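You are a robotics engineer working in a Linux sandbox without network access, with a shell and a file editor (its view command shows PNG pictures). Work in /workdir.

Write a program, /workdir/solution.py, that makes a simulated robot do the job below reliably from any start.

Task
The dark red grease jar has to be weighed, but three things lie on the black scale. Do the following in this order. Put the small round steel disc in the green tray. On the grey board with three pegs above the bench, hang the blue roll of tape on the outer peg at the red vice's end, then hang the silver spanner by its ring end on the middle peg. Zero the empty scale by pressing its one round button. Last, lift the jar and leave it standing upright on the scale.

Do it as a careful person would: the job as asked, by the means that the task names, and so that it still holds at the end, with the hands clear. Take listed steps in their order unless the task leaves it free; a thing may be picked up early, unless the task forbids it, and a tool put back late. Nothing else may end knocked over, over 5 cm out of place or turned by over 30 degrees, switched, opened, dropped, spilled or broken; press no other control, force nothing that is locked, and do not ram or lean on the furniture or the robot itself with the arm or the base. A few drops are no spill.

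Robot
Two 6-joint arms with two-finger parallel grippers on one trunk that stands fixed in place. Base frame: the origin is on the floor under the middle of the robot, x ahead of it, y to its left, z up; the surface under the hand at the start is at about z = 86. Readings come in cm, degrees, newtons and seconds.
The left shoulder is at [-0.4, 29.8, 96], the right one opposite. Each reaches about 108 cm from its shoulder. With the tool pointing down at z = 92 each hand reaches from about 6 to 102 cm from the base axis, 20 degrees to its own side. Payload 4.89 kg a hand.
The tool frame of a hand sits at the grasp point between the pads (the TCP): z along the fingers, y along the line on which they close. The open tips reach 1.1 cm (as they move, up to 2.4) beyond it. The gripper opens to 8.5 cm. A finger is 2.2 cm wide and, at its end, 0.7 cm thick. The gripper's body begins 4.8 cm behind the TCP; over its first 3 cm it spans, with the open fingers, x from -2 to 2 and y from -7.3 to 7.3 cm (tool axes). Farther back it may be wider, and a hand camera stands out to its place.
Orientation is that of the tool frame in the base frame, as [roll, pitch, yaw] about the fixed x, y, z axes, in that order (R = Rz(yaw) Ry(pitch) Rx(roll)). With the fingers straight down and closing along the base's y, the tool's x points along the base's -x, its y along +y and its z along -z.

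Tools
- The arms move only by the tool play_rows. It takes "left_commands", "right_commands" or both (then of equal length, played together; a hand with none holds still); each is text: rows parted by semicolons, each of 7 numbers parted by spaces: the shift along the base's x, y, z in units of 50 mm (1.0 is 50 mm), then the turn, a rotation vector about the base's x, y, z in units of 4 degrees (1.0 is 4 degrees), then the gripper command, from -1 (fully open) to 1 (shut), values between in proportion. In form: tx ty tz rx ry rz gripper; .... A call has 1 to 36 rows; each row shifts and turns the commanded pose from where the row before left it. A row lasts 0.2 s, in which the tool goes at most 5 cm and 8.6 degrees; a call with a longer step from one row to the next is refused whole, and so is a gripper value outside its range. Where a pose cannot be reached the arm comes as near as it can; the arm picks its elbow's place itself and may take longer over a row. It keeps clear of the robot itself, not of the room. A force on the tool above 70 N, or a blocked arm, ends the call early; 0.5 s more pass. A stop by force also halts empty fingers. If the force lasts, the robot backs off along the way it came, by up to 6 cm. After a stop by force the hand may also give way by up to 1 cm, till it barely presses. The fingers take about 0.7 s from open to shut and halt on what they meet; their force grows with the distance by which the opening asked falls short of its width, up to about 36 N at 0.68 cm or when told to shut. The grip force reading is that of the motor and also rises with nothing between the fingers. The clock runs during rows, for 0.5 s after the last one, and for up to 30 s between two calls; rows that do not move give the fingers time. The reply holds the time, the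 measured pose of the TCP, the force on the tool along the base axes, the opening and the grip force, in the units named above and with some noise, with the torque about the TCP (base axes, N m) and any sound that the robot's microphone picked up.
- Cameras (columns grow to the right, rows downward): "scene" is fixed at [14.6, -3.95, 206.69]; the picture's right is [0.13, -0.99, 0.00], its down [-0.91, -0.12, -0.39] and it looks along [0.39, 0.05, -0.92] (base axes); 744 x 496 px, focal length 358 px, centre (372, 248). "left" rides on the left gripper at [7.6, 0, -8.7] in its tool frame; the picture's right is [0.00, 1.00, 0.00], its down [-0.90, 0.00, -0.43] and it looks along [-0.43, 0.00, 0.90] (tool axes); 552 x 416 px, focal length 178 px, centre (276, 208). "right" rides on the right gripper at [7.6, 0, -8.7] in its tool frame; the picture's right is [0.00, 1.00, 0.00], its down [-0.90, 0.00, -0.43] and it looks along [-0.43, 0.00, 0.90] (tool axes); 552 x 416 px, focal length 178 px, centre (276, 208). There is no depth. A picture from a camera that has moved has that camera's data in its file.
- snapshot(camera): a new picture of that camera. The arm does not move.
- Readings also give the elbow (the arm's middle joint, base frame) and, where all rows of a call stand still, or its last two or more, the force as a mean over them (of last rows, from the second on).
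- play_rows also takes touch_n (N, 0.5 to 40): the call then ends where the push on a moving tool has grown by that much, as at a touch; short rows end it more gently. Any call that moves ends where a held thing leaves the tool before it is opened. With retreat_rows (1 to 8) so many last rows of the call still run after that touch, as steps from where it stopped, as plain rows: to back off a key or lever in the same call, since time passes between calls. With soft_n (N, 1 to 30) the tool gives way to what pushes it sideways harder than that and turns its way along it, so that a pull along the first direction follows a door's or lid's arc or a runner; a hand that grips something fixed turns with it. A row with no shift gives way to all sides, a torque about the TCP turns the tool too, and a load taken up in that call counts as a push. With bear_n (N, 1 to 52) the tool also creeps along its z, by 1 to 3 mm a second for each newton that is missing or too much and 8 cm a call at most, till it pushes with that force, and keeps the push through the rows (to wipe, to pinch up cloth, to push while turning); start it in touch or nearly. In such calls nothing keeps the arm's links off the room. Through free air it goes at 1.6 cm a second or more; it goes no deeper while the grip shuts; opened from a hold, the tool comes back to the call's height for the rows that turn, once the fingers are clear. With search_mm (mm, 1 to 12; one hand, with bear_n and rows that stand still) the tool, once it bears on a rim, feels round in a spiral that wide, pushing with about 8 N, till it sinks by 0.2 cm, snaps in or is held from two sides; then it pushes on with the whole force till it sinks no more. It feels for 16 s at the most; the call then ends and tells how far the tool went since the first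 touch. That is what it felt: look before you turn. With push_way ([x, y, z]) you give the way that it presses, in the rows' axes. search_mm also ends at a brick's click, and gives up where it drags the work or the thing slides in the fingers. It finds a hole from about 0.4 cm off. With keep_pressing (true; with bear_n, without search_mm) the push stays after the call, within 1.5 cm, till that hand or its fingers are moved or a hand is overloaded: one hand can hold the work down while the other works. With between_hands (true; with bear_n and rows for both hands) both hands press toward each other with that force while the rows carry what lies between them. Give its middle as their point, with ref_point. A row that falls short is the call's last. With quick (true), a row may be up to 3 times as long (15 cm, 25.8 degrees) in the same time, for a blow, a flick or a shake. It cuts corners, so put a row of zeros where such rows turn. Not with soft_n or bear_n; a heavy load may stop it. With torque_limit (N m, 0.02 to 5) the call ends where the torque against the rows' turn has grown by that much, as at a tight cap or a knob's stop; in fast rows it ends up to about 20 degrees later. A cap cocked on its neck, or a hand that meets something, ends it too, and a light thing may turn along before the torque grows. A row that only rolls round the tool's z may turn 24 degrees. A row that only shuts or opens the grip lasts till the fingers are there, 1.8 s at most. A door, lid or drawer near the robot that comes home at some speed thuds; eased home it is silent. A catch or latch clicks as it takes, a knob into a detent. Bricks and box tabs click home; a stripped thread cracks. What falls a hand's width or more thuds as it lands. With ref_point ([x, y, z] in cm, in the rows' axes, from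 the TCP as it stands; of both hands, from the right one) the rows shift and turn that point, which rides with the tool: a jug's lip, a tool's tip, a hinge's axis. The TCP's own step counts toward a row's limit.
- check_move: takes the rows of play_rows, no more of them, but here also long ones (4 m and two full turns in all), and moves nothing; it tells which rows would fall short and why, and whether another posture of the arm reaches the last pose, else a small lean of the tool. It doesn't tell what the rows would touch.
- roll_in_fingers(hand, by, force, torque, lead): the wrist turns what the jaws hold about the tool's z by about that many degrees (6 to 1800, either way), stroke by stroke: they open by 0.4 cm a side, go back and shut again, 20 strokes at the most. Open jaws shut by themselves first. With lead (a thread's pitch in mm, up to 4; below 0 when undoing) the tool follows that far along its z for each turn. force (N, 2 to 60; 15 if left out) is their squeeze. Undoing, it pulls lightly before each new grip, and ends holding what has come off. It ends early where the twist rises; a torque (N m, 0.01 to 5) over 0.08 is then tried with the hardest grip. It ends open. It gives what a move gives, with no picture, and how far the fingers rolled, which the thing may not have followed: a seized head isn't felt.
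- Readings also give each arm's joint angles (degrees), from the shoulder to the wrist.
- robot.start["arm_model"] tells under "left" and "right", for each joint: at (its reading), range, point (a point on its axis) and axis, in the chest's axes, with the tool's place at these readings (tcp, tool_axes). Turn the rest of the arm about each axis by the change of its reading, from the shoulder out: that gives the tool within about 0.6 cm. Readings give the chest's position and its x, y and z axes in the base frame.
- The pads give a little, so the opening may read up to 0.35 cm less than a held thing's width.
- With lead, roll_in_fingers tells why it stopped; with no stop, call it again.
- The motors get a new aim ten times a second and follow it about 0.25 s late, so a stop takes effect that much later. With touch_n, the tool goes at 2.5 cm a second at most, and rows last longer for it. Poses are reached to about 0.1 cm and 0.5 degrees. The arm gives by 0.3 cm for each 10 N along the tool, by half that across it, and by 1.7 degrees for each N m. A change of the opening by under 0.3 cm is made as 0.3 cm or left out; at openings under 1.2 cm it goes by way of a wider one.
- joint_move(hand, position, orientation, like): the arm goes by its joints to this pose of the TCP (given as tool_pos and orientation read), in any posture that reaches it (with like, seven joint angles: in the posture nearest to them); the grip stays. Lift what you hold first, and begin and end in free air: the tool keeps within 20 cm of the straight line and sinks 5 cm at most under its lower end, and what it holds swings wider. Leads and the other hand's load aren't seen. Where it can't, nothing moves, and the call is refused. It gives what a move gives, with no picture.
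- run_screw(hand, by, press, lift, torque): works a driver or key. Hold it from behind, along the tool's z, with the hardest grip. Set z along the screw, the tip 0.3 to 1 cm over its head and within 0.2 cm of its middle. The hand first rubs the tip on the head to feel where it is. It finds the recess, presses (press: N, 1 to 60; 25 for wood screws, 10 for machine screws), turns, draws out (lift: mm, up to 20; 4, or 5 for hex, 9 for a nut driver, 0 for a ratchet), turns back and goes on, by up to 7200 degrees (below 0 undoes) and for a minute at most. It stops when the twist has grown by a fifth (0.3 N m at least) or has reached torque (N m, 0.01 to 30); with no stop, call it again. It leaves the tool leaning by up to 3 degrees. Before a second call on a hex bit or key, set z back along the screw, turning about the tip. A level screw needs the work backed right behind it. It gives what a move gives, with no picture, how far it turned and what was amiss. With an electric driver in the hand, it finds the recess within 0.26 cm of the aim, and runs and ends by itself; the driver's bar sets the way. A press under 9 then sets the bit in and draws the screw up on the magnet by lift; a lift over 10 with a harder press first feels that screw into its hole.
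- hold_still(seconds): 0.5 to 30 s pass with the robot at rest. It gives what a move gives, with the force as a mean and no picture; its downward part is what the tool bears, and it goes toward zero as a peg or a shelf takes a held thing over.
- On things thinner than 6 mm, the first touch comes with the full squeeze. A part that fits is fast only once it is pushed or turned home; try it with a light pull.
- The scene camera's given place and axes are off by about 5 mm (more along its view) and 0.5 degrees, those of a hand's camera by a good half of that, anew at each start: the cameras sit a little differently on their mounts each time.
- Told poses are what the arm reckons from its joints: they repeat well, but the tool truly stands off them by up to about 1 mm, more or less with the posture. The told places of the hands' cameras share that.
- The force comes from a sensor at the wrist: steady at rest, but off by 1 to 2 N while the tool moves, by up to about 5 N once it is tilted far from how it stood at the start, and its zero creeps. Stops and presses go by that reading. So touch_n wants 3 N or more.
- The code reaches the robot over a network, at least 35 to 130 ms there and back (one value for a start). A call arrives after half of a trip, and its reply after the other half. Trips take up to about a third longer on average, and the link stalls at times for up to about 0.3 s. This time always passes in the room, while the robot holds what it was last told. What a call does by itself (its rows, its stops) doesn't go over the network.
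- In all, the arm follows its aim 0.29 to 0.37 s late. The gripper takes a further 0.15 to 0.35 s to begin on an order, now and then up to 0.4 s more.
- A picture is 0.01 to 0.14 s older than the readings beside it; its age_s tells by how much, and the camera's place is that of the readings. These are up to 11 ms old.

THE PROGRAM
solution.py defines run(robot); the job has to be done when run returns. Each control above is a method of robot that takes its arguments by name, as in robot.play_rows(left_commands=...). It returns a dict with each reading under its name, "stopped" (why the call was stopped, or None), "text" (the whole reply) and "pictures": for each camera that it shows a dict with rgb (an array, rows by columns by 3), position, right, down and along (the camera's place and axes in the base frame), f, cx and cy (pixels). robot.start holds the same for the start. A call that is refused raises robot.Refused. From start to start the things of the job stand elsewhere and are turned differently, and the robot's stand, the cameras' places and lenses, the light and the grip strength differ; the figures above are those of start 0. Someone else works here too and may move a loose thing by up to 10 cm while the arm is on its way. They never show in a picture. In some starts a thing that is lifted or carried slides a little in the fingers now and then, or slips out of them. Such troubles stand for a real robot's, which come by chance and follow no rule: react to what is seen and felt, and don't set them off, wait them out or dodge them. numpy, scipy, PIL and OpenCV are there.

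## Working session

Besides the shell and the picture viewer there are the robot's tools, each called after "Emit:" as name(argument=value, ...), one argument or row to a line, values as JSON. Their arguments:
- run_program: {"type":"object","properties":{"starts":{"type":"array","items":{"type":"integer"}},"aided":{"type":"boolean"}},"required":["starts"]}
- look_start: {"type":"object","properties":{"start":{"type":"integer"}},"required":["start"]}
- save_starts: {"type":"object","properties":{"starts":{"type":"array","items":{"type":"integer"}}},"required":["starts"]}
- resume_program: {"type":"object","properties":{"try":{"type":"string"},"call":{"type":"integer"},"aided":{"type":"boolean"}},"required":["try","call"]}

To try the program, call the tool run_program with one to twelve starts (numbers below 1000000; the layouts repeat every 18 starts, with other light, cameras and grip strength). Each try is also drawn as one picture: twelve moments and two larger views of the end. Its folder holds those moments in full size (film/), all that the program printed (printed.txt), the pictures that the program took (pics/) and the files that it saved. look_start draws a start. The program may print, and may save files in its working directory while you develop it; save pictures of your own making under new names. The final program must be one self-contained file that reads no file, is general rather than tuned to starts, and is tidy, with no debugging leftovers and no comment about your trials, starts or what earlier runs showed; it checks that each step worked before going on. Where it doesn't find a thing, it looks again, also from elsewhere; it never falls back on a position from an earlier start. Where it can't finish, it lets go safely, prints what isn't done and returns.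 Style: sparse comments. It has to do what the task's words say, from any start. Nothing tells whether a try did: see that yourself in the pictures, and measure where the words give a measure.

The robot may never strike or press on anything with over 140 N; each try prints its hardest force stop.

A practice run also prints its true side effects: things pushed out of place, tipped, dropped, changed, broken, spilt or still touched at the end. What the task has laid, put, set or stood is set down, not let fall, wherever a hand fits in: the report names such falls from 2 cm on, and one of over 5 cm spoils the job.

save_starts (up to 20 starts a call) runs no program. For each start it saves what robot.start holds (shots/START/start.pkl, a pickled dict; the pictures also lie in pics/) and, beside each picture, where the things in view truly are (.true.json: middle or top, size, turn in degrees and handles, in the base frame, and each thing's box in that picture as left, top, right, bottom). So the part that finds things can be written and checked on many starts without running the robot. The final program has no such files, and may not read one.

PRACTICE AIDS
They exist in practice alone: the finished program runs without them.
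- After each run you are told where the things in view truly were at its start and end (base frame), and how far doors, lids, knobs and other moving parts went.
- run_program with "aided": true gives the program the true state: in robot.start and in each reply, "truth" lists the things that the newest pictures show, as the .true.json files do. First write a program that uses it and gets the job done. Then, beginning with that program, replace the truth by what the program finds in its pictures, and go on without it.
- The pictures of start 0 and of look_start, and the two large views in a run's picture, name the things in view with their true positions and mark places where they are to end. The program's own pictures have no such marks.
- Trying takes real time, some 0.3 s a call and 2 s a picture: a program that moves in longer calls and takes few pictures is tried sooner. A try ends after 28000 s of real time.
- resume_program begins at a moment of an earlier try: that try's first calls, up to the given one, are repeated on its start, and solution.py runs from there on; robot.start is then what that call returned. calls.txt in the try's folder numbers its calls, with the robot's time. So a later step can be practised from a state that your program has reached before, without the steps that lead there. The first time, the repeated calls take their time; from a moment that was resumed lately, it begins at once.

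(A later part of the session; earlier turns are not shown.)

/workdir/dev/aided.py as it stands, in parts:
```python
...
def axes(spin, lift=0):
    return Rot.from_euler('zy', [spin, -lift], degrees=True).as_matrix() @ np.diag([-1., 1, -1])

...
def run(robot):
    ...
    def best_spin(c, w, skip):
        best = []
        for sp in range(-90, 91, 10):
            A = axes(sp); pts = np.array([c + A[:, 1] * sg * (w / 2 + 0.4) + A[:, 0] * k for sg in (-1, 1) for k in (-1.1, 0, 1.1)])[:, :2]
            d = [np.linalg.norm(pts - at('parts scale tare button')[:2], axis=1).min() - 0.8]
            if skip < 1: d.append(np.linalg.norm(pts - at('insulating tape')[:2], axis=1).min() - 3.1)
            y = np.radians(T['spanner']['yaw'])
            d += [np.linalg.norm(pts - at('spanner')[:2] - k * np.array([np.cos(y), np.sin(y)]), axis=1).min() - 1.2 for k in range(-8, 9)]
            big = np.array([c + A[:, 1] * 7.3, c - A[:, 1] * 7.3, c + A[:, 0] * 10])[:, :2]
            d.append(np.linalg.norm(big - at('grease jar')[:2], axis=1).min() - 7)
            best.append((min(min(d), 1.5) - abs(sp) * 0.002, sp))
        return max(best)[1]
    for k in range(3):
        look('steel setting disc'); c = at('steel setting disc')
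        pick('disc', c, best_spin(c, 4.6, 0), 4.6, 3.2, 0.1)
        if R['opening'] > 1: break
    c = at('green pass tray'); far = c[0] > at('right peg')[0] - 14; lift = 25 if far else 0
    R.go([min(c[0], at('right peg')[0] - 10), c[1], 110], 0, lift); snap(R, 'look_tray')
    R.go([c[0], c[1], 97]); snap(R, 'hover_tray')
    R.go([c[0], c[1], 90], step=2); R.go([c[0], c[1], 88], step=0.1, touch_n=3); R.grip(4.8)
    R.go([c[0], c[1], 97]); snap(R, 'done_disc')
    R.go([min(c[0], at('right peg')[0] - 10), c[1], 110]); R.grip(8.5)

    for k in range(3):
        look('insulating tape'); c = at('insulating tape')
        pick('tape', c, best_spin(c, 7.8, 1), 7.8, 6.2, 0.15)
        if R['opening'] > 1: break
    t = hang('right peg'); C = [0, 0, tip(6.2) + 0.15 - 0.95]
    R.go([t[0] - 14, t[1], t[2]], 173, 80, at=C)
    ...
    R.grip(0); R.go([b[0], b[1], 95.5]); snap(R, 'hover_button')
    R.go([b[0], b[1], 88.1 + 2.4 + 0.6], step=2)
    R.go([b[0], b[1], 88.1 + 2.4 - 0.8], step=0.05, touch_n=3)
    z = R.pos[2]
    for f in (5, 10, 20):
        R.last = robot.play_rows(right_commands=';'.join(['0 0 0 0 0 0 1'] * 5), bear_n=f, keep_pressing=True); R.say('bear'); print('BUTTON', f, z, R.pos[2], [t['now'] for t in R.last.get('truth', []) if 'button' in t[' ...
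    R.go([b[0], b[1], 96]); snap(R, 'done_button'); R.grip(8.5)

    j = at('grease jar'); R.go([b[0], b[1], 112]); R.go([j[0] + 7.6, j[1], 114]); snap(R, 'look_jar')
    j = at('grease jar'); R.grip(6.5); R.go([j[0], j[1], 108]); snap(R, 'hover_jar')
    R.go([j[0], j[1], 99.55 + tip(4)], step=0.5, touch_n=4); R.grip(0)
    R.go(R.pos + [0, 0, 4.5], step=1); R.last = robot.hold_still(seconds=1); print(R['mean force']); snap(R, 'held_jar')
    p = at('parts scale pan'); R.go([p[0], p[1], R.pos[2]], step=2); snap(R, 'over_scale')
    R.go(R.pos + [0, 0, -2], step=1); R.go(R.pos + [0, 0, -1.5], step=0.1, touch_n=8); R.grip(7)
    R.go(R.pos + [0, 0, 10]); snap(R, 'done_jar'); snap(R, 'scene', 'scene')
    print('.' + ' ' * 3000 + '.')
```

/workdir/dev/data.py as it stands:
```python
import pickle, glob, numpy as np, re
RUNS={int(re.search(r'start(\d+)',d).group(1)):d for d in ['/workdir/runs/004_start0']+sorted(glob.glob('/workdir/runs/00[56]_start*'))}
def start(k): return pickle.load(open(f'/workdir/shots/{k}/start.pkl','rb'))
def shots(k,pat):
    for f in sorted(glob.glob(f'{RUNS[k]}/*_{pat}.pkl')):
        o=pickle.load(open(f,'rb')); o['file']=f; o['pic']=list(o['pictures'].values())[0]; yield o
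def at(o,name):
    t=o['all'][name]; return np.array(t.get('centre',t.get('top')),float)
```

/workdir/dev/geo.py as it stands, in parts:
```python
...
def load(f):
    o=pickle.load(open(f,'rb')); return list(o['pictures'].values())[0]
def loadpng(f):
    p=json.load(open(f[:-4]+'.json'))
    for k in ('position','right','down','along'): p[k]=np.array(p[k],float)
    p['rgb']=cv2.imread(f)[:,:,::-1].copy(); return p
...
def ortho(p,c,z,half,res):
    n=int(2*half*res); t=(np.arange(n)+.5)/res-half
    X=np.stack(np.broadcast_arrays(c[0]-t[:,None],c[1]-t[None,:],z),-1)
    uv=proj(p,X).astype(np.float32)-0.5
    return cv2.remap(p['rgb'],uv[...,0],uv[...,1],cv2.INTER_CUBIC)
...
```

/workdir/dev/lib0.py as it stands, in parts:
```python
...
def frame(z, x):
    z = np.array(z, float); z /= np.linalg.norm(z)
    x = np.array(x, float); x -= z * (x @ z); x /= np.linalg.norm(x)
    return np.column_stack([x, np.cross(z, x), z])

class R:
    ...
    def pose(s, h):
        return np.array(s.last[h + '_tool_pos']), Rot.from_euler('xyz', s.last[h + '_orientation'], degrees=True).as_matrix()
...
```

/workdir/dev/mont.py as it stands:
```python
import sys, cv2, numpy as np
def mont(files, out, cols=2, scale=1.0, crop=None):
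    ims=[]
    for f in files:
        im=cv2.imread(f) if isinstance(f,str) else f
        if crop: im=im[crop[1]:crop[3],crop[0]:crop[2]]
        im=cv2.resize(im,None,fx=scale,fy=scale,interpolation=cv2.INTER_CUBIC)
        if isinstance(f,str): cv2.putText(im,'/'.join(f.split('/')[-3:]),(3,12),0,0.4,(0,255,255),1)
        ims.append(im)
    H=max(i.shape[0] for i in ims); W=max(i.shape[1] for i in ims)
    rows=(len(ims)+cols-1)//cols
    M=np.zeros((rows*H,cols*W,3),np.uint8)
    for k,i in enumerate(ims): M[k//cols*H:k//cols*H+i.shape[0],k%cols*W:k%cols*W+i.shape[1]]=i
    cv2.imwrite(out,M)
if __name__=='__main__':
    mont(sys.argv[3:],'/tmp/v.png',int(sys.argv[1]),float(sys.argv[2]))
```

View /tmp/v.png

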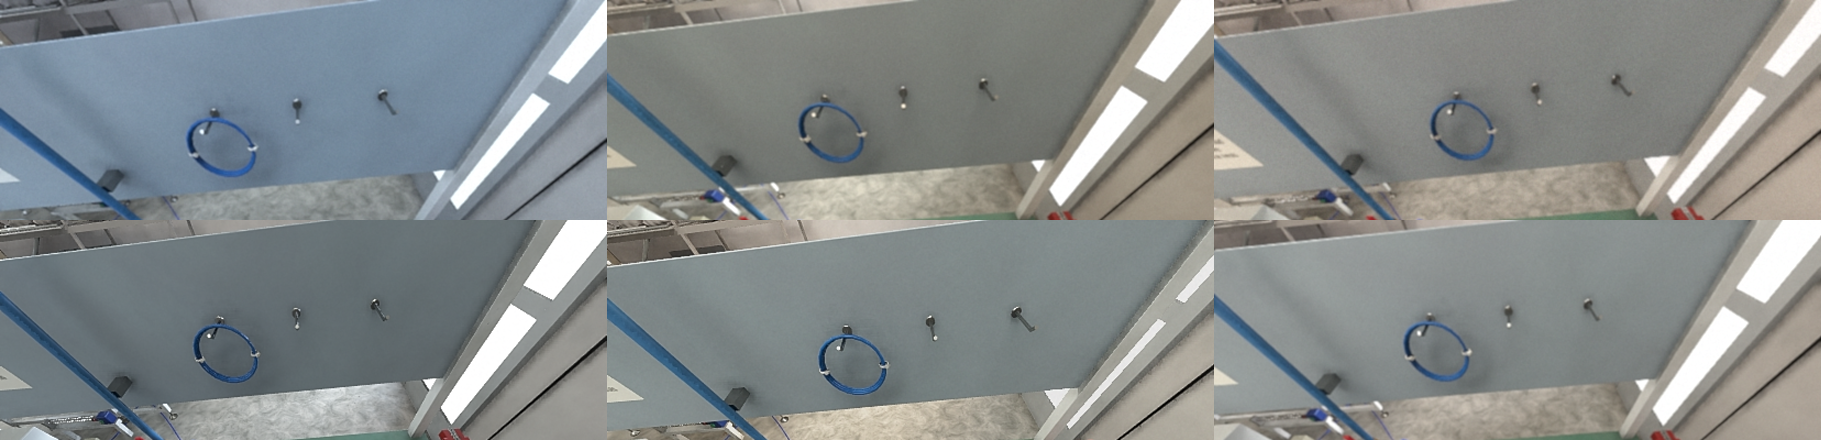

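View /tmp/v2.png

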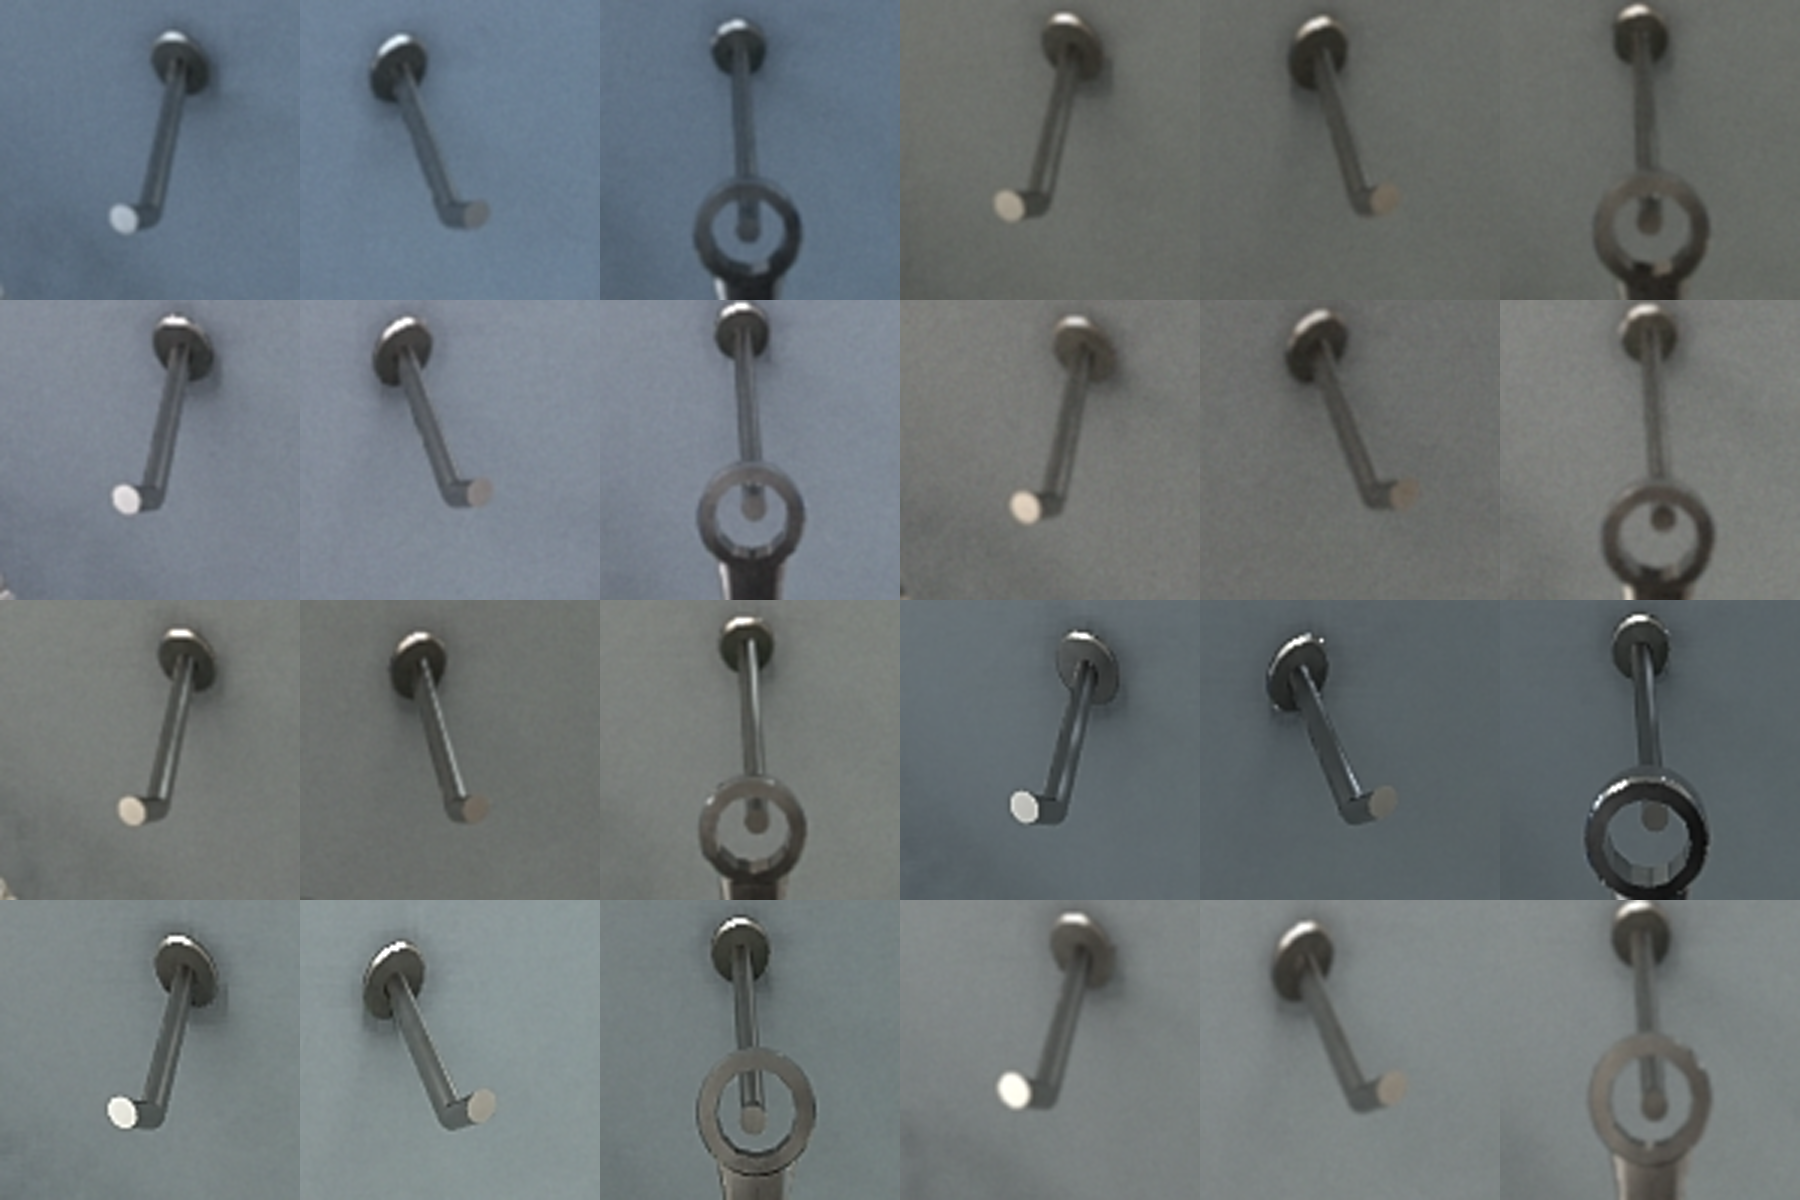

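```bash
cd /workdir; cat > dev/p1_vision.py <<'E'
"""Clears the scale, zeroes it and stands the grease jar on it. Lengths are in cm, angles in degrees."""
import copy
from collections import namedtuple

import cv2
import numpy as np
from scipy import fft, ndimage, optimize
from scipy.spatial.transform import Rotation

BENCH = 86.0
UP = np.array([0.0, 0.0, 1.0])

# Log of red/green and blue/green relative to the bench mat, and the spread allowed in each.
TINTS = {'mat': (0, 0, 0.11, 0.09), 'grey': (0.2, 0.13, 0.1, 0.1), 'blue': (-0.06, 0.57, 0.2, 0.16),
         'tan': (0.3, -0.03, 0.18, 0.17), 'maroon': (0.68, 0.19, 0.3, 0.11), 'green': (-0.33, -0.25, 0.2, 0.16),
         'red': (1.2, 0.05, 0.3, 0.15), 'board': (0.13, 0.16, 0.09, 0.08)}


# ---------------------------------------------------------------- shapes (points in a plane are complex numbers)

Term = namedtuple('Term', 'feature height points weights')
Spot = namedtuple('Spot', 'score place yaw base')


def turn(degrees):
    return np.exp(1j * np.radians(degrees))


def xyz(place, z):
    return np.stack(np.broadcast_arrays(np.real(place), np.imag(place), z), -1).astype(float)


def flat(points):
    return points[..., 0] + 1j * points[..., 1]


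def arc(radius, centre=0, start=0, end=360):
    normals = turn(np.linspace(start, end, 2 * int(4 + radius * (end - start) / 15) + 1)[1::2])
    return centre + radius * normals, normals


def line(a, b):
    count = int(3 + 3 * abs(b - a))
    return np.linspace(a, b, count) + 0j, np.full(count, 1j * (b - a) / abs(b - a))


def join(*curves):
    return tuple(np.concatenate(part) for part in zip(*curves))


def box(length, width, centre=0, corner=0.0):
    a, b = length / 2, width / 2
    return join(*(line(centre + (p + q * 1j) * way, centre + (p - q * 1j) * way)
                  for p, q, way in ((a, b - corner, 1), (a, b - corner, -1), (b, a - corner, 1j), (b, a - corner, -1j))))


def term(feature, height, weight, *curves):
    points, normals = join(*curves)
    return Term(feature, height, points, weight * (normals ** 2 if feature == 'edge' else abs(normals)) / len(points))


PAN_HEIGHT, PAN_SIZE, PAN_MIDDLE = 1.8, (21.5, 16.3), 1.8
DISPLAY_AT, BUTTON_AT = -8.3, -8.6 - 5.5j
TRAY_SIZE, TRAY_FLOOR, TRAY_RIM = (11.0, 10.0), 0.4, 3.0
JAR_HEIGHT, JAR_RADIUS = 15.0, 5.0
RING_AT = 7.55

SCALE = [term('edge', PAN_HEIGHT, 0.3, box(*PAN_SIZE, corner=2)),
         term('edge', PAN_HEIGHT, 0.15, box(2.4, 5.8, DISPLAY_AT)),
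         term('bright', PAN_HEIGHT, 0.1, box(1.6, 5, DISPLAY_AT)),
         term('grey', PAN_HEIGHT, 0.25, box(19.5, 14.3, corner=1), box(12, 8)),
         term('mat', PAN_HEIGHT / 2, 0.2, box(25, 20, corner=3))]
BUTTON = [term('edge', 0.25, 0.5, arc(0.8)),
          term('bright', 0.25, 0.5, line(-0.4, 0.4), line(0.4 - 0.3j, 0.4 + 0.3j))]
TRAY = [term('edge', TRAY_RIM, 0.35, box(*TRAY_SIZE, corner=1)),
        term('green', TRAY_RIM, 0.45, box(9.6, 8.6), box(6, 5)),
        term('mat', TRAY_RIM / 2, 0.2, box(15, 14, corner=2))]
JAR = [term('edge', JAR_HEIGHT, 0.2, arc(2.0)),
       term('maroon', JAR_HEIGHT, 0.1, arc(1.5)),
       term('maroon', 11, 0.25, arc(3.8)),
       term('maroon', 6, 0.25, arc(4.4)),
       term('mat', 8, 0.2, arc(7.5))]
DISC = [term('edge', 1.0, 0.7, arc(1.6)),
        term('bright', 1.0, 0.3, arc(1.25), arc(0.8))]
TAPE = [term('edge', 1.9, 0.35, arc(2.05), arc(3.1)),
        term('blue', 1.9, 0.45, arc(2.4), arc(2.8)),
        term('tan', 1.9, 0.2, arc(1.85))]
SPANNER = [term('edge', 0.7, 0.35, arc(1.05, RING_AT, -140, 140), arc(0.65, RING_AT)),
           term('edge', 0.6, 0.4, *(line(a + p * side, b + q * side) for side in (1j, -1j)
                                    for a, p, b, q in ((-5.5, 0.92, -1, 0.7), (-1, 0.7, 6.2, 0.65)))),
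           term('edge', 0.6, 0.15, arc(1.5, -7.2, 45, 120), arc(1.5, -7.2, -120, -45)),
           term('grey', 0.6, 0.1, line(-6, 6))]


# ---------------------------------------------------------------- seeing

def mat_colour(picture):
    rgb = cv2.blur(picture['rgb'].astype(np.float32), (3, 3)).reshape(-1, 3) + 1
    lead = np.log(rgb[:, 1] ** 2 / (rgb[:, 0] * rgb[:, 2]))
    lit = rgb[:, 1] > 45
    greenish = lit & (lead > 0.65 * np.percentile(lead[lit], 92))
    return np.median(rgb[greenish], 0)


def tint(rgb, name):
    rgb = cv2.GaussianBlur(rgb, (0, 0), 0.7)
    if name == 'bright':
        return tint(rgb, 'grey') ** 0.3 * np.clip((rgb[..., 1] - 0.6) / 0.6, 0, 1)
    red, blue, red_spread, blue_spread = TINTS[name]
    off = ((np.log(rgb[..., 0] / rgb[..., 1]) - red) / red_spread) ** 2 \
        + ((np.log(rgb[..., 2] / rgb[..., 1]) - blue) / blue_spread) ** 2
    return 1 / (1 + off ** 3)


def edges(rgb):
    """Edge normals at twice their angle, so that either contrast counts; about 1 long on a clear edge."""
    root = cv2.GaussianBlur(np.sqrt(rgb), (0, 0), 0.9)
    grey = root.mean(2, keepdims=True)
    rows, columns = np.gradient(np.dstack([grey, 2 * (root - grey)]), axis=(0, 1))
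    field = ((rows + 1j * columns) ** 2).sum(2)
    strength = np.abs(field).astype(np.float32)
    return field / np.sqrt((strength + 1e-9) * (cv2.dilate(strength, np.ones((5, 5))) + 0.012 ** 2))


class View:
    """A picture and its camera. Colours are relative to the mat; `hidden` are convex bodies that block the view."""

    def __init__(self, picture, mat, hidden=()):
        self.origin = np.array(picture['position'], float)
        self.axes = np.array([picture['down'], picture['right'], picture['along']], float)
        self.focal, self.centre = picture['f'], np.array([picture['cy'], picture['cx']]) - 0.5
        self.rgb = (picture['rgb'] / mat + 0.04).astype(np.float32)
        self.clear = np.ones(self.rgb.shape[:2], np.uint8)
        for corners in hidden:
            cv2.fillConvexPoly(self.clear, cv2.convexHull(self.pixels(corners)[:, ::-1].astype(np.int32)), 0)

    def pixels(self, points):
        local = (points - self.origin) @ self.axes.T
        return self.centre + self.focal * local[..., :2] / np.maximum(local[..., 2:], 0.01)

    def sample(self, image, points):
        at = self.pixels(points).astype(np.float32).reshape(len(points), -1, 2)
        values = cv2.remap(image, at[..., 1], at[..., 0], cv2.INTER_LINEAR, borderMode=cv2.BORDER_REPLICATE)
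        seen = cv2.remap(self.clear, at[..., 1], at[..., 0], cv2.INTER_NEAREST)
        return values.reshape(points.shape[:-1] + image.shape[2:]), seen.reshape(points.shape[:-1])

    def within(self, origin, axes):
        """The same view, with its camera given in another frame."""
        other = copy.copy(self)
        other.origin, other.axes = (self.origin - origin) @ axes, self.axes @ axes
        return other


def plan(views, feature, points):
    """A feature on a level grid of points, as a mean over the views that show them."""
    total = count = 0
    for view in views:
        rgb, seen = view.sample(view.rgb, points)
        total = total + seen * (edges(rgb) if feature == 'edge' else tint(rgb, feature))
        count = count + seen
    return total / np.maximum(count, 1)


def grid(centre, half, step):
    ticks = np.arange(-round(half / step), round(half / step) + 1) * step
    return centre + ticks[:, None] + 1j * ticks


def match(views, shape, near, radius, base, step, yaws=(0,), allowed=None):
    """The best pose, within a radius, of a shape that stands on a level surface."""
    extent = max(abs(part.points).max() for part in shape)
    cells = grid(near, radius + extent + 2 * step, step)
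    maps = [plan(views, part.feature, xyz(cells, base + part.height)) for part in shape]
    size = (fft.next_fast_len(len(cells)),) * 2
    spectra = [fft.fft2(layer.astype(np.complex64), size) for layer in maps]
    valid = (abs(cells - near) <= radius) & (True if allowed is None else allowed(cells))
    if not valid.any():
        return Spot(0.0, near, 0.0, base)

    def posed(part, yaw):
        return part.points * turn(yaw) / step, part.weights * (turn(2 * yaw) if part.feature == 'edge' else 1)

    def best_at(yaw):
        total = 0
        for part, spectrum in zip(shape, spectra):
            points, weights = posed(part, yaw)
            kernel = np.zeros(size, np.complex64)
            np.add.at(kernel, (np.rint(points.real).astype(int), np.rint(points.imag).astype(int)), weights)
            total = total + spectrum * fft.fft2(kernel).conj()
        scores = fft.ifft2(total).real[:len(cells), :len(cells)][valid]
        return scores.max(), cells[valid][scores.argmax()], yaw

    def misfit(pose):
        total = 0
        for part, layer in zip(shape, maps):
            points, weights = posed(part, pose[2] if len(yaws) > 1 else yaws[0])
            points += (pose[0] + 1j * pose[1] - cells[0, 0]) / step
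            total -= (ndimage.map_coordinates(layer, [points.real, points.imag], order=1) * weights.conj()).real.sum()
        return total

    def polish(place, yaw):
        simplex = np.array([place.real, place.imag, yaw]) + np.vstack([np.zeros(3), np.diag([step, step, 1.5])])
        fit = optimize.minimize(misfit, simplex[0], method='Nelder-Mead',
                                options=dict(initial_simplex=simplex, xatol=0.02, fatol=1e-3))
        return Spot(-fit.fun, fit.x[0] + 1j * fit.x[1], fit.x[2] if len(yaws) > 1 else yaws[0], base)

    rough = sorted(map(best_at, yaws), key=lambda found: -found[0])
    return best(polish(place, yaw) for _, place, yaw in rough[:4])


def best(spots):
    return max(spots, key=lambda spot: spot.score)
E
cat > dev/harness.py <<'E'
import sys, time; sys.path.insert(0,'/workdir/dev')
from data import *
exec(open('/workdir/dev/p1_vision.py').read())
def tip(w): return np.sqrt(5.715 ** 2 - (w / 2 - 0.5) ** 2) - 3.3
def finger_bodies(pos,R,w):
    t=tip(w); out=[]
    for s in (1,-1):
        out.append([(x,s*y,z) for x in (-1.4,1.4) for y,z in ((w/2-.3,t+.3),(w/2+1.1,t+.3),(w/2-.3,t-3.8),(w/2+2.2,t-3.8))])
        out.append([(x,s*y,z) for x in (-2.2,2.2) for y,z in ((w/2-.5,t-3.6),(w/2+2.6,t-3.4),(7.5,-5.5),(0.5,-5),(4,-7))])
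    out.append([(x,y,z) for x in (-2.5,2.5) for y in (-4,4) for z in (-4.6,-7)])
    return [pos+np.array(b)@R.T for b in out]
_m={}
def mats(k):
    if k not in _m: _m[k]={c:mat_colour(p) for c,p in start(k)['pictures'].items()}
    return _m[k]
def view(k,o): return View(o['pic'],mats(k)['right'],finger_bodies(o['tool'],o['axes'],o['opening']))
def start_views(k):
    s=start(k); out=[View(s['pictures']['scene'],mats(k)['scene'])]
    for c in ('left','right'):
        R=Rotation.from_euler('xyz',s[c+'_orientation'],degrees=True).as_matrix()
        out.append(View(s['pictures'][c],mats(k)[c],finger_bodies(np.array(s[c+'_tool_pos']),R,8.5)))
    return out
def truth0(k):
    import json; T={}
    for c in ('scene','left','right'):
        j=json.load(open(f'/workdir/shots/{k}/pics/000_{c}.true.json'))
        for t in (j if isinstance(j,list) else j.get('things',j)): T[t['name']]=t
    return {'all':T}
E
head -c 300 shots/0/pics/000_scene.true.json; cat > /tmp/t1.py <<'E'
exec(open('/workdir/dev/harness.py').read())
from mont import mont
ims=[]
for k,pat in ((0,'survey'),(1,'hover_disc'),(5,'hover_spanner'),(8,'hover_tape'),(10,'hover_button'),(13,'held_tape')):
    o=next(shots(k,pat)); v=view(k,o); im=o['pic']['rgb'][:,:,::-1].copy(); im[v.clear==0,2]=160; ims.append(im)
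mont(ims,'/tmp/v.png',3,.8)
for k in range(18):
    V=start_views(k); T=truth0(k); t0=time.time()
    s=match(V,SCALE,55,45,BENCH,0.4,np.arange(-180,180,6)); t=match(V,TRAY,60,55,BENCH,0.4,np.arange(0,180,10)); j=match(V,JAR,55,50,BENCH,0.4)
    pan=s.place+PAN_MIDDLE*turn(s.yaw)
    s2=match(V,SCALE,55,45,BENCH,0.4,np.arange(-180,180,6),lambda c:abs(c-s.place)>12);t2=match(V,TRAY,60,55,BENCH,0.4,np.arange(0,180,10),lambda c:abs(c-t.place)>10);j2=match(V,JAR,55,50,BENCH,0.4,allowed=lambda c:abs(c-j.place)>10)
    print(k,'scale %.2f/%.2f'%(s.score,s2.score),np.round(pan-flat(at(T,'parts scale pan')),1),round(s.yaw),'tray %.2f/%.2f'%(t.score,t2.score),np.round(t.place-flat(at(T,'green pass tray')),1),round((t.yaw-T['all']['green pass tray']['yaw'])%180),'jar %.2f/%.2f'%(j.score,j2.score),np.round(j.place-flat(at(T,'grease jar')),1),'%.1fs'%(time.time()-t0))
E
python /tmp/t1.py
```

```text
{"time_s": 0.0, "things": [{"name": "steel setting disc", "centre": [30.3, -12.7, 88.3], "size": [3.2, 3.2, 1.0], "yaw": -120.0, "tilt": 0, "foot_top_z": [87.8, 88.8], "box": [399, 349, 409, 359]}, {"name": "green pass tray", "centre": [72.7, -18.7, 87.5], "size": [11.0, 10.0, 3.0], "yaw": -151.0, "0 scale 0.70/0.51 (-0.6-0.1j) 0 tray 0.80/0.34 (-0.4+0.3j) 0 jar 0.71/0.24 (-0.4-0j) 1.4s
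1 scale 0.70/0.58 (-0.1-0.1j) 0 tray 0.82/0.42 (-1.3-0.2j) 0 jar 0.65/0.25 (0.4-0j) 1.3s
2 scale 0.70/0.59 (-0.7+0.2j) 0 tray 0.84/0.42 (-0.6-0.1j) 0 jar 0.73/0.24 (-0.3+0.1j) 1.4s
3 scale 0.68/0.58 (-0.3-0.3j) 0 tray 0.77/0.34 (-0.2-0.3j) 178 jar 0.72/0.24 (-0.2-0.3j) 1.4s
4 scale 0.69/0.56 (-0.2+0.2j) 0 tray 0.71/0.35 (-0.2-0.1j) 179 jar 0.78/0.24 0.2j 1.4s
5 scale 0.61/0.54 (-0.4-0.4j) 0 tray 0.75/0.33 (-0.1-0.1j) 180 jar 0.73/0.26 (0.1-0.3j) 1.3s
6 scale 0.73/0.58 (-0.1-0.1j) 0 tray 0.84/0.40 (-0.2-0.4j) 180 jar 0.72/0.24 (-0.2-0.3j) 1.4s
7 scale 0.64/0.57 (-0.5+0.1j) 0 tray 0.80/0.34 (-0.6+0.2j) 180 jar 0.73/0.23 (-0.2+0.2j) 1.3s
8 scale 0.69/0.56 (-0.2-0.4j) -1 tray 0.76/0.38 (-0.8-0.6j) 1 jar 0.69/0.25 (-0.9-0.5j) 1.3s
9 scale 0.72/0.55 (-0.1+0.3j) 1 tray 0.83/0.37 (0.2+0.2j) 180 jar 0.81/0.24 (0.1+0.3j) 1.3s
10 scale 0.66/0.57 (-0.2+0.4j) 0 tray 0.68/0.36 (-0.1+1.2j) 0 jar 0.74/0.74 (0.6+0.3j) 1.4s
11 scale 0.69/0.60 (-0.6+0.2j) 0 tray 0.78/0.41 (-0.4+0.3j) 0 jar 0.74/0.24 (-0.1+0.3j) 1.3s
12 scale 0.65/0.59 (-1.1+0.1j) 1 tray 0.76/0.42 (-1.2+0.4j) 180 jar 0.76/0.29 (-0.8+0.1j) 1.3s
13 scale 0.69/0.57 (-0.8+0.3j) 1 tray 0.77/0.42 (-1.2+0.6j) 180 jar 0.68/0.24 (-0.4+0.3j) 1.2s
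14 scale 0.74/0.59 (-0.4+0.2j) 0 tray 0.88/0.39 (-0.3+0.3j) 0 jar 0.73/0.25 (-0.2+0.2j) 1.3s
15 scale 0.73/0.58 (-0.3-0.2j) 1 tray 0.73/0.35 (-0.8-0.2j) 1 jar 0.76/0.24 (-0.2-0.4j) 1.2s
16 scale 0.74/0.58 (-0.3-0.1j) 0 tray 0.85/0.38 (-0.5-0j) 179 jar 0.79/0.24 (-0.2+0j) 1.3s
17 scale 0.71/0.60 (-0.4-0.1j) 0 tray 0.80/0.37 -0.8j 179 jar 0.70/0.26 (0.3-0.2j) 1.2s
```

View /tmp/v.png

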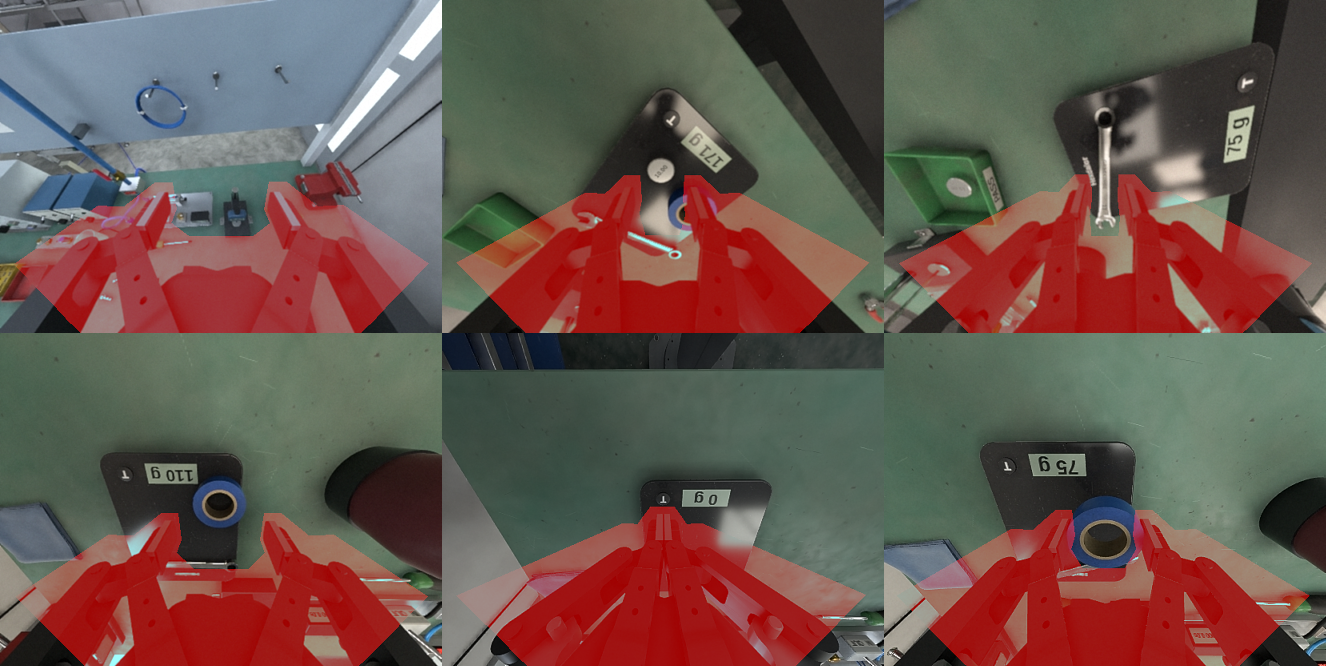

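```bash
cd /workdir; python - <<'E'
import re
s=open('dev/p1_vision.py').read()
s=s.replace("""         term('grey', PAN_HEIGHT, 0.25, box(19.5, 14.3, corner=1), box(12, 8)),
""","""         term('grey', PAN_HEIGHT, 0.15, box(19.5, 14.3, corner=1), box(12, 8)),
         term('dark', PAN_HEIGHT, 0.1, box(19.5, 14.3, corner=1), box(12, 8)),
""")
s=s.replace("""    if name == 'bright':""","""    if name == 'dark':
        return np.clip((0.85 - rgb.max(2)) / 0.35, 0, 1)
    if name == 'bright':""")
s=s.replace("""        return Spot(-fit.fun, fit.x[0] + 1j * fit.x[1], fit.x[2] if len(yaws) > 1 else yaws[0], base)
""","""        pose = fit.x if abs(fit.x[0] + 1j * fit.x[1] - place) < 4 * step else simplex[0]
        return Spot(-misfit(pose), pose[0] + 1j * pose[1], pose[2] if len(yaws) > 1 else yaws[0], base)
""")
open('dev/p1_vision.py','w').write(s)
s=open('dev/harness.py').read()
s=s.replace("for x in (-2.2,2.2) for y,z in ((w/2-.5,t-3.6),(w/2+2.6,t-3.4),(7.5,-5.5),(0.5,-5),(4,-7))","for x in (-1.9,1.9) for y,z in ((w/2-.4,t-3.9),(w/2+2.4,t-3.9),(7,-6.5),(1,-5.5),(5,-9))").replace("for x in (-2.5,2.5) for y in (-4,4) for z in (-4.6,-7)","for x in (-2.5,2.5) for y in (-4,4) for z in (-5.5,-9)")
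open('dev/harness.py','w').write(s)
E
cat > /tmp/t2.py <<'E'
exec(open('/workdir/dev/harness.py').read())
def rep(name,rows):
    r=np.array(rows); print('%-22s n=%d score min %.2f med %.2f | false max %.2f med %.2f | err max %.2f med %.2f | yawerr %.1f'%(name,len(r),r[:,1].min(),np.median(r[:,1]),r[:,2].max(),np.median(r[:,2]),r[:,3].max(),np.median(r[:,3]),r[:,4].max()),'worst',int(r[r[:,1].argmin(),0]),int(r[r[:,2].argmax(),0]),int(r[r[:,3].argmax(),0]))
rows=[]
for k in range(18):
    V=start_views(k); T=truth0(k); s=match(V,SCALE,55,45,BENCH,0.4,np.arange(-180,180,6)); s2=match(V,SCALE,55,45,BENCH,0.4,np.arange(-180,180,6),lambda c:abs(c-s.place)>12)
    rows.append((k,s.score,s2.score,abs(s.place+1.8-flat(at(T,'parts scale pan'))),abs(s.yaw)))
rep('scale0',rows)
for shape,name,pats,base,step,yaws,off,sym in ((SCALE,'parts scale pan',('look_disc','look_pan','over_scale','done_jar'),BENCH,.2,np.arange(-180,180,6),1.8,0),(DISC,'steel setting disc',('look_disc','hover_disc'),87.8,.12,(0,),0,0),(DISC,'steel setting disc',('done_disc',),86.4,.12,(0,),0,0),(TAPE,'insulating tape',('look_disc','look_tape','hover_tape'),87.8,.12,(0,),0,0),(SPANNER,'spanner',('look_disc','look_spanner','hover_spanner'),87.8,.14,np.arange(-180,180,3),0,360),(BUTTON,'parts scale tare button',('look_pan','hover_button'),87.8,.08,(0,),0,0),(TRAY,'green pass tray',('look_tray','hover_tray'),BENCH,.25,np.arange(0,180,8),0,180),(JAR,'grease jar',('look_jar','hover_jar'),BENCH,.15,(0,),0,0),(JAR,'grease jar',('done_jar',),87.8,.15,(0,),0,0)):
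  for pat in pats:
    rows=[]; t0=time.time()
    for k in RUNS:
        o=next(shots(k,pat)); V=[view(k,o)]; c=flat(at(o,name)); rad=2 if shape is BUTTON else 14
        s=match(V,shape,c+1+1j,rad,base,step,yaws); s2=match(V,shape,c+1+1j,rad+8,base,step,yaws,lambda q:abs(q-c)>(10 if shape in(SCALE,TRAY,JAR,SPANNER) else 3))
        ye=0
        if sym: ye=abs((s.yaw-o['all'][name]['yaw']-180+sym/2)%sym-sym/2)
        elif shape is SCALE: ye=abs(s.yaw)
        rows.append((k,s.score,s2.score,abs(s.place+off-c),ye))
    rep(name.split()[-1]+' '+pat,rows)
E
time python /tmp/t2.py
```

```text
scale0                 n=18 score min 0.59 med 0.65 | false max 0.52 med 0.50 | err max 1.10 med 0.41 | yawerr 1.5 worst 5 2 12
pan look_disc          n=16 score min 0.64 med 0.70 | false max 0.40 med 0.35 | err max 0.89 med 0.30 | yawerr 2.5 worst 5 12 7Traceback (most recent call last):
  File "/tmp/t2.py", line 13, in <module>
    o=next(shots(k,pat)); V=[view(k,o)]; c=flat(at(o,name)); rad=2 if shape is BUTTON else 14
StopIteration

real	0m47.951s
user	0m47.081s
sys	0m1.118s
```

```bash
cd /workdir; python - <<'E'
s=open('/tmp/t2.py').read()
s=s.replace("o=next(shots(k,pat)); V=","o=next(shots(k,pat),None)\n        if o is None: continue\n        V=")
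s=s.replace("for k in range(18):","for k in range(1):")
open('/tmp/t2.py','w').write(s)
E
time python /tmp/t2.py
```

```text
scale0                 n=1 score min 0.66 med 0.66 | false max 0.45 med 0.45 | err max 0.56 med 0.56 | yawerr 0.0 worst 0 0 0
pan look_disc          n=16 score min 0.64 med 0.70 | false max 0.40 med 0.35 | err max 0.89 med 0.30 | yawerr 2.5 worst 5 12 7
pan look_pan           n=15 score min 0.61 med 0.69 | false max 0.37 med 0.34 | err max 0.90 med 0.20 | yawerr 1.1 worst 7 3 7
pan over_scale         n=15 score min 0.55 med 0.60 | false max 0.47 med 0.39 | err max 0.70 med 0.26 | yawerr 0.7 worst 7 5 7
pan done_jar           n=15 score min 0.59 med 0.64 | false max 0.44 med 0.39 | err max 0.70 med 0.20 | yawerr 1.1 worst 2 0 7
disc look_disc         n=16 score min 0.78 med 0.85 | false max 0.72 med 0.59 | err max 0.48 med 0.21 | yawerr 0.0 worst 4 6 7
disc hover_disc        n=16 score min 0.78 med 0.88 | false max 0.63 med 0.53 | err max 0.81 med 0.21 | yawerr 0.0 worst 3 15 2
disc done_disc         n=16 score min -0.00 med 0.81 | false max 0.62 med 0.43 | err max 14.92 med 0.24 | yawerr 0.0 worst 4 12 2
tape look_disc         n=16 score min 0.92 med 0.95 | false max 0.31 med 0.23 | err max 0.45 med 0.22 | yawerr 0.0 worst 1 4 7
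tape look_tape         n=16 score min 0.92 med 0.96 | false max 0.28 med 0.23 | err max 0.50 med 0.21 | yawerr 0.0 worst 1 4 7
tape hover_tape        n=16 score min 0.66 med 0.86 | false max 0.27 med 0.21 | err max 1.21 med 0.24 | yawerr 0.0 worst 12 4 12
spanner look_disc      n=16 score min 0.44 med 0.75 | false max 0.50 med 0.46 | err max 0.45 med 0.24 | yawerr 2.6 worst 12 10 7
spanner look_spanner   n=16 score min 0.61 med 0.75 | false max 0.46 med 0.42 | err max 0.39 med 0.24 | yawerr 2.2 worst 14 7 4
spanner hover_spanner  n=16 score min 0.62 med 0.74 | false max 0.46 med 0.44 | err max 0.42 med 0.19 | yawerr 1.2 worst 1 3 7
button look_pan        n=15 score min 0.69 med 0.80 | false max 0.69 med 0.65 | err max 0.70 med 0.29 | yawerr 0.0 worst 8 1 7
button hover_button    n=15 score min 0.71 med 0.76 | false max 0.63 med 0.62 | err max 0.42 med 0.19 | yawerr 0.0 worst 1 2 1
tray look_tray         n=16 score min 0.77 med 0.85 | false max 0.48 med 0.30 | err max 0.83 med 0.44 | yawerr 2.2 worst 15 7 7
tray hover_tray        n=16 score min 0.55 med 0.62 | false max 0.46 med 0.32 | err max 1.76 med 0.37 | yawerr 90.0 worst 12 1 12
jar look_jar           n=15 score min 0.85 med 0.92 | false max 0.26 med 0.25 | err max 0.48 med 0.21 | yawerr 0.0 worst 10 10 7
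jar hover_jar          n=15 score min 0.77 med 0.81 | false max 0.26 med 0.23 | err max 1.05 med 0.44 | yawerr 0.0 worst 4 10 1
jar done_jar           n=15 score min 0.68 med 0.78 | false max 0.41 med 0.23 | err max 3.00 med 0.33 | yawerr 0.0 worst 15 15 15
real	2m21.414s
user	2m17.170s
sys	0m5.655s
```

```bash
cd /workdir; cat > /tmp/t3.py <<'E'
exec(open('/workdir/dev/harness.py').read())
from mont import mont; from geo import ortho
ims=[]
for pat,base in (('look_disc',87.8),('look_disc',86),('hover_disc',87.8),('done_disc',86.4),('look_tray',86),('look_jar',86)):
  L=[]
  for k in RUNS:
    o=next(shots(k,pat),None)
    if o is None: continue
    V=[view(k,o)]; c=flat(at(o,'steel setting disc')); 
    s2=match(V,DISC,flat(V[0].origin),25,base,.14,allowed=lambda q:abs(q-c)>3); L.append((s2.score,k,s2,o))
  for sc,k,s2,o in sorted(L,key=lambda t:-t[0])[:5]:
    im=ortho(o['pic'],xyz(s2.place,0),base+1,4,18)[:,:,::-1].copy(); cv2.circle(im,(72,72),29,(0,0,255)); cv2.putText(im,'%d %s %.2f'%(k,pat[:7],sc),(2,12),0,.4,(0,255,255)); ims.append(im)
mont(ims,'/tmp/v.png',10,1)
for k in RUNS:
    o=next(shots(k,'done_disc')); c=at(o,'steel setting disc'); s=match([view(k,o)],DISC,flat(at(o,'green pass tray')),6,86.4,.12); print(k,round(s.score,2),np.round(s.place-flat(c),1),end='; ')
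E
python /tmp/t3.py
```

```text
0 0.87 (0.2-0.1j); 1 0.91 (0.4-0.2j); 2 0.21 (24.9-0.8j); 3 0.75 (-0.2-0j); 4 0.24 (41.1-9j); 5 0.88 (0.1-0.1j); 6 0.83 (-0-0j); 7 0.86 (-0.3-0.2j); 8 0.82 (0.1-0.2j); 9 0.24 (29.4+0.7j); 10 0.85 (0.1+0.1j); 12 0.84 (-0.1+0.4j); 13 0.75 (0.1+0.2j); 14 0.8 (-0.1-0j); 15 0.68 (-0.1-0j); 17 0.77 (0.1-0.1j); 
```

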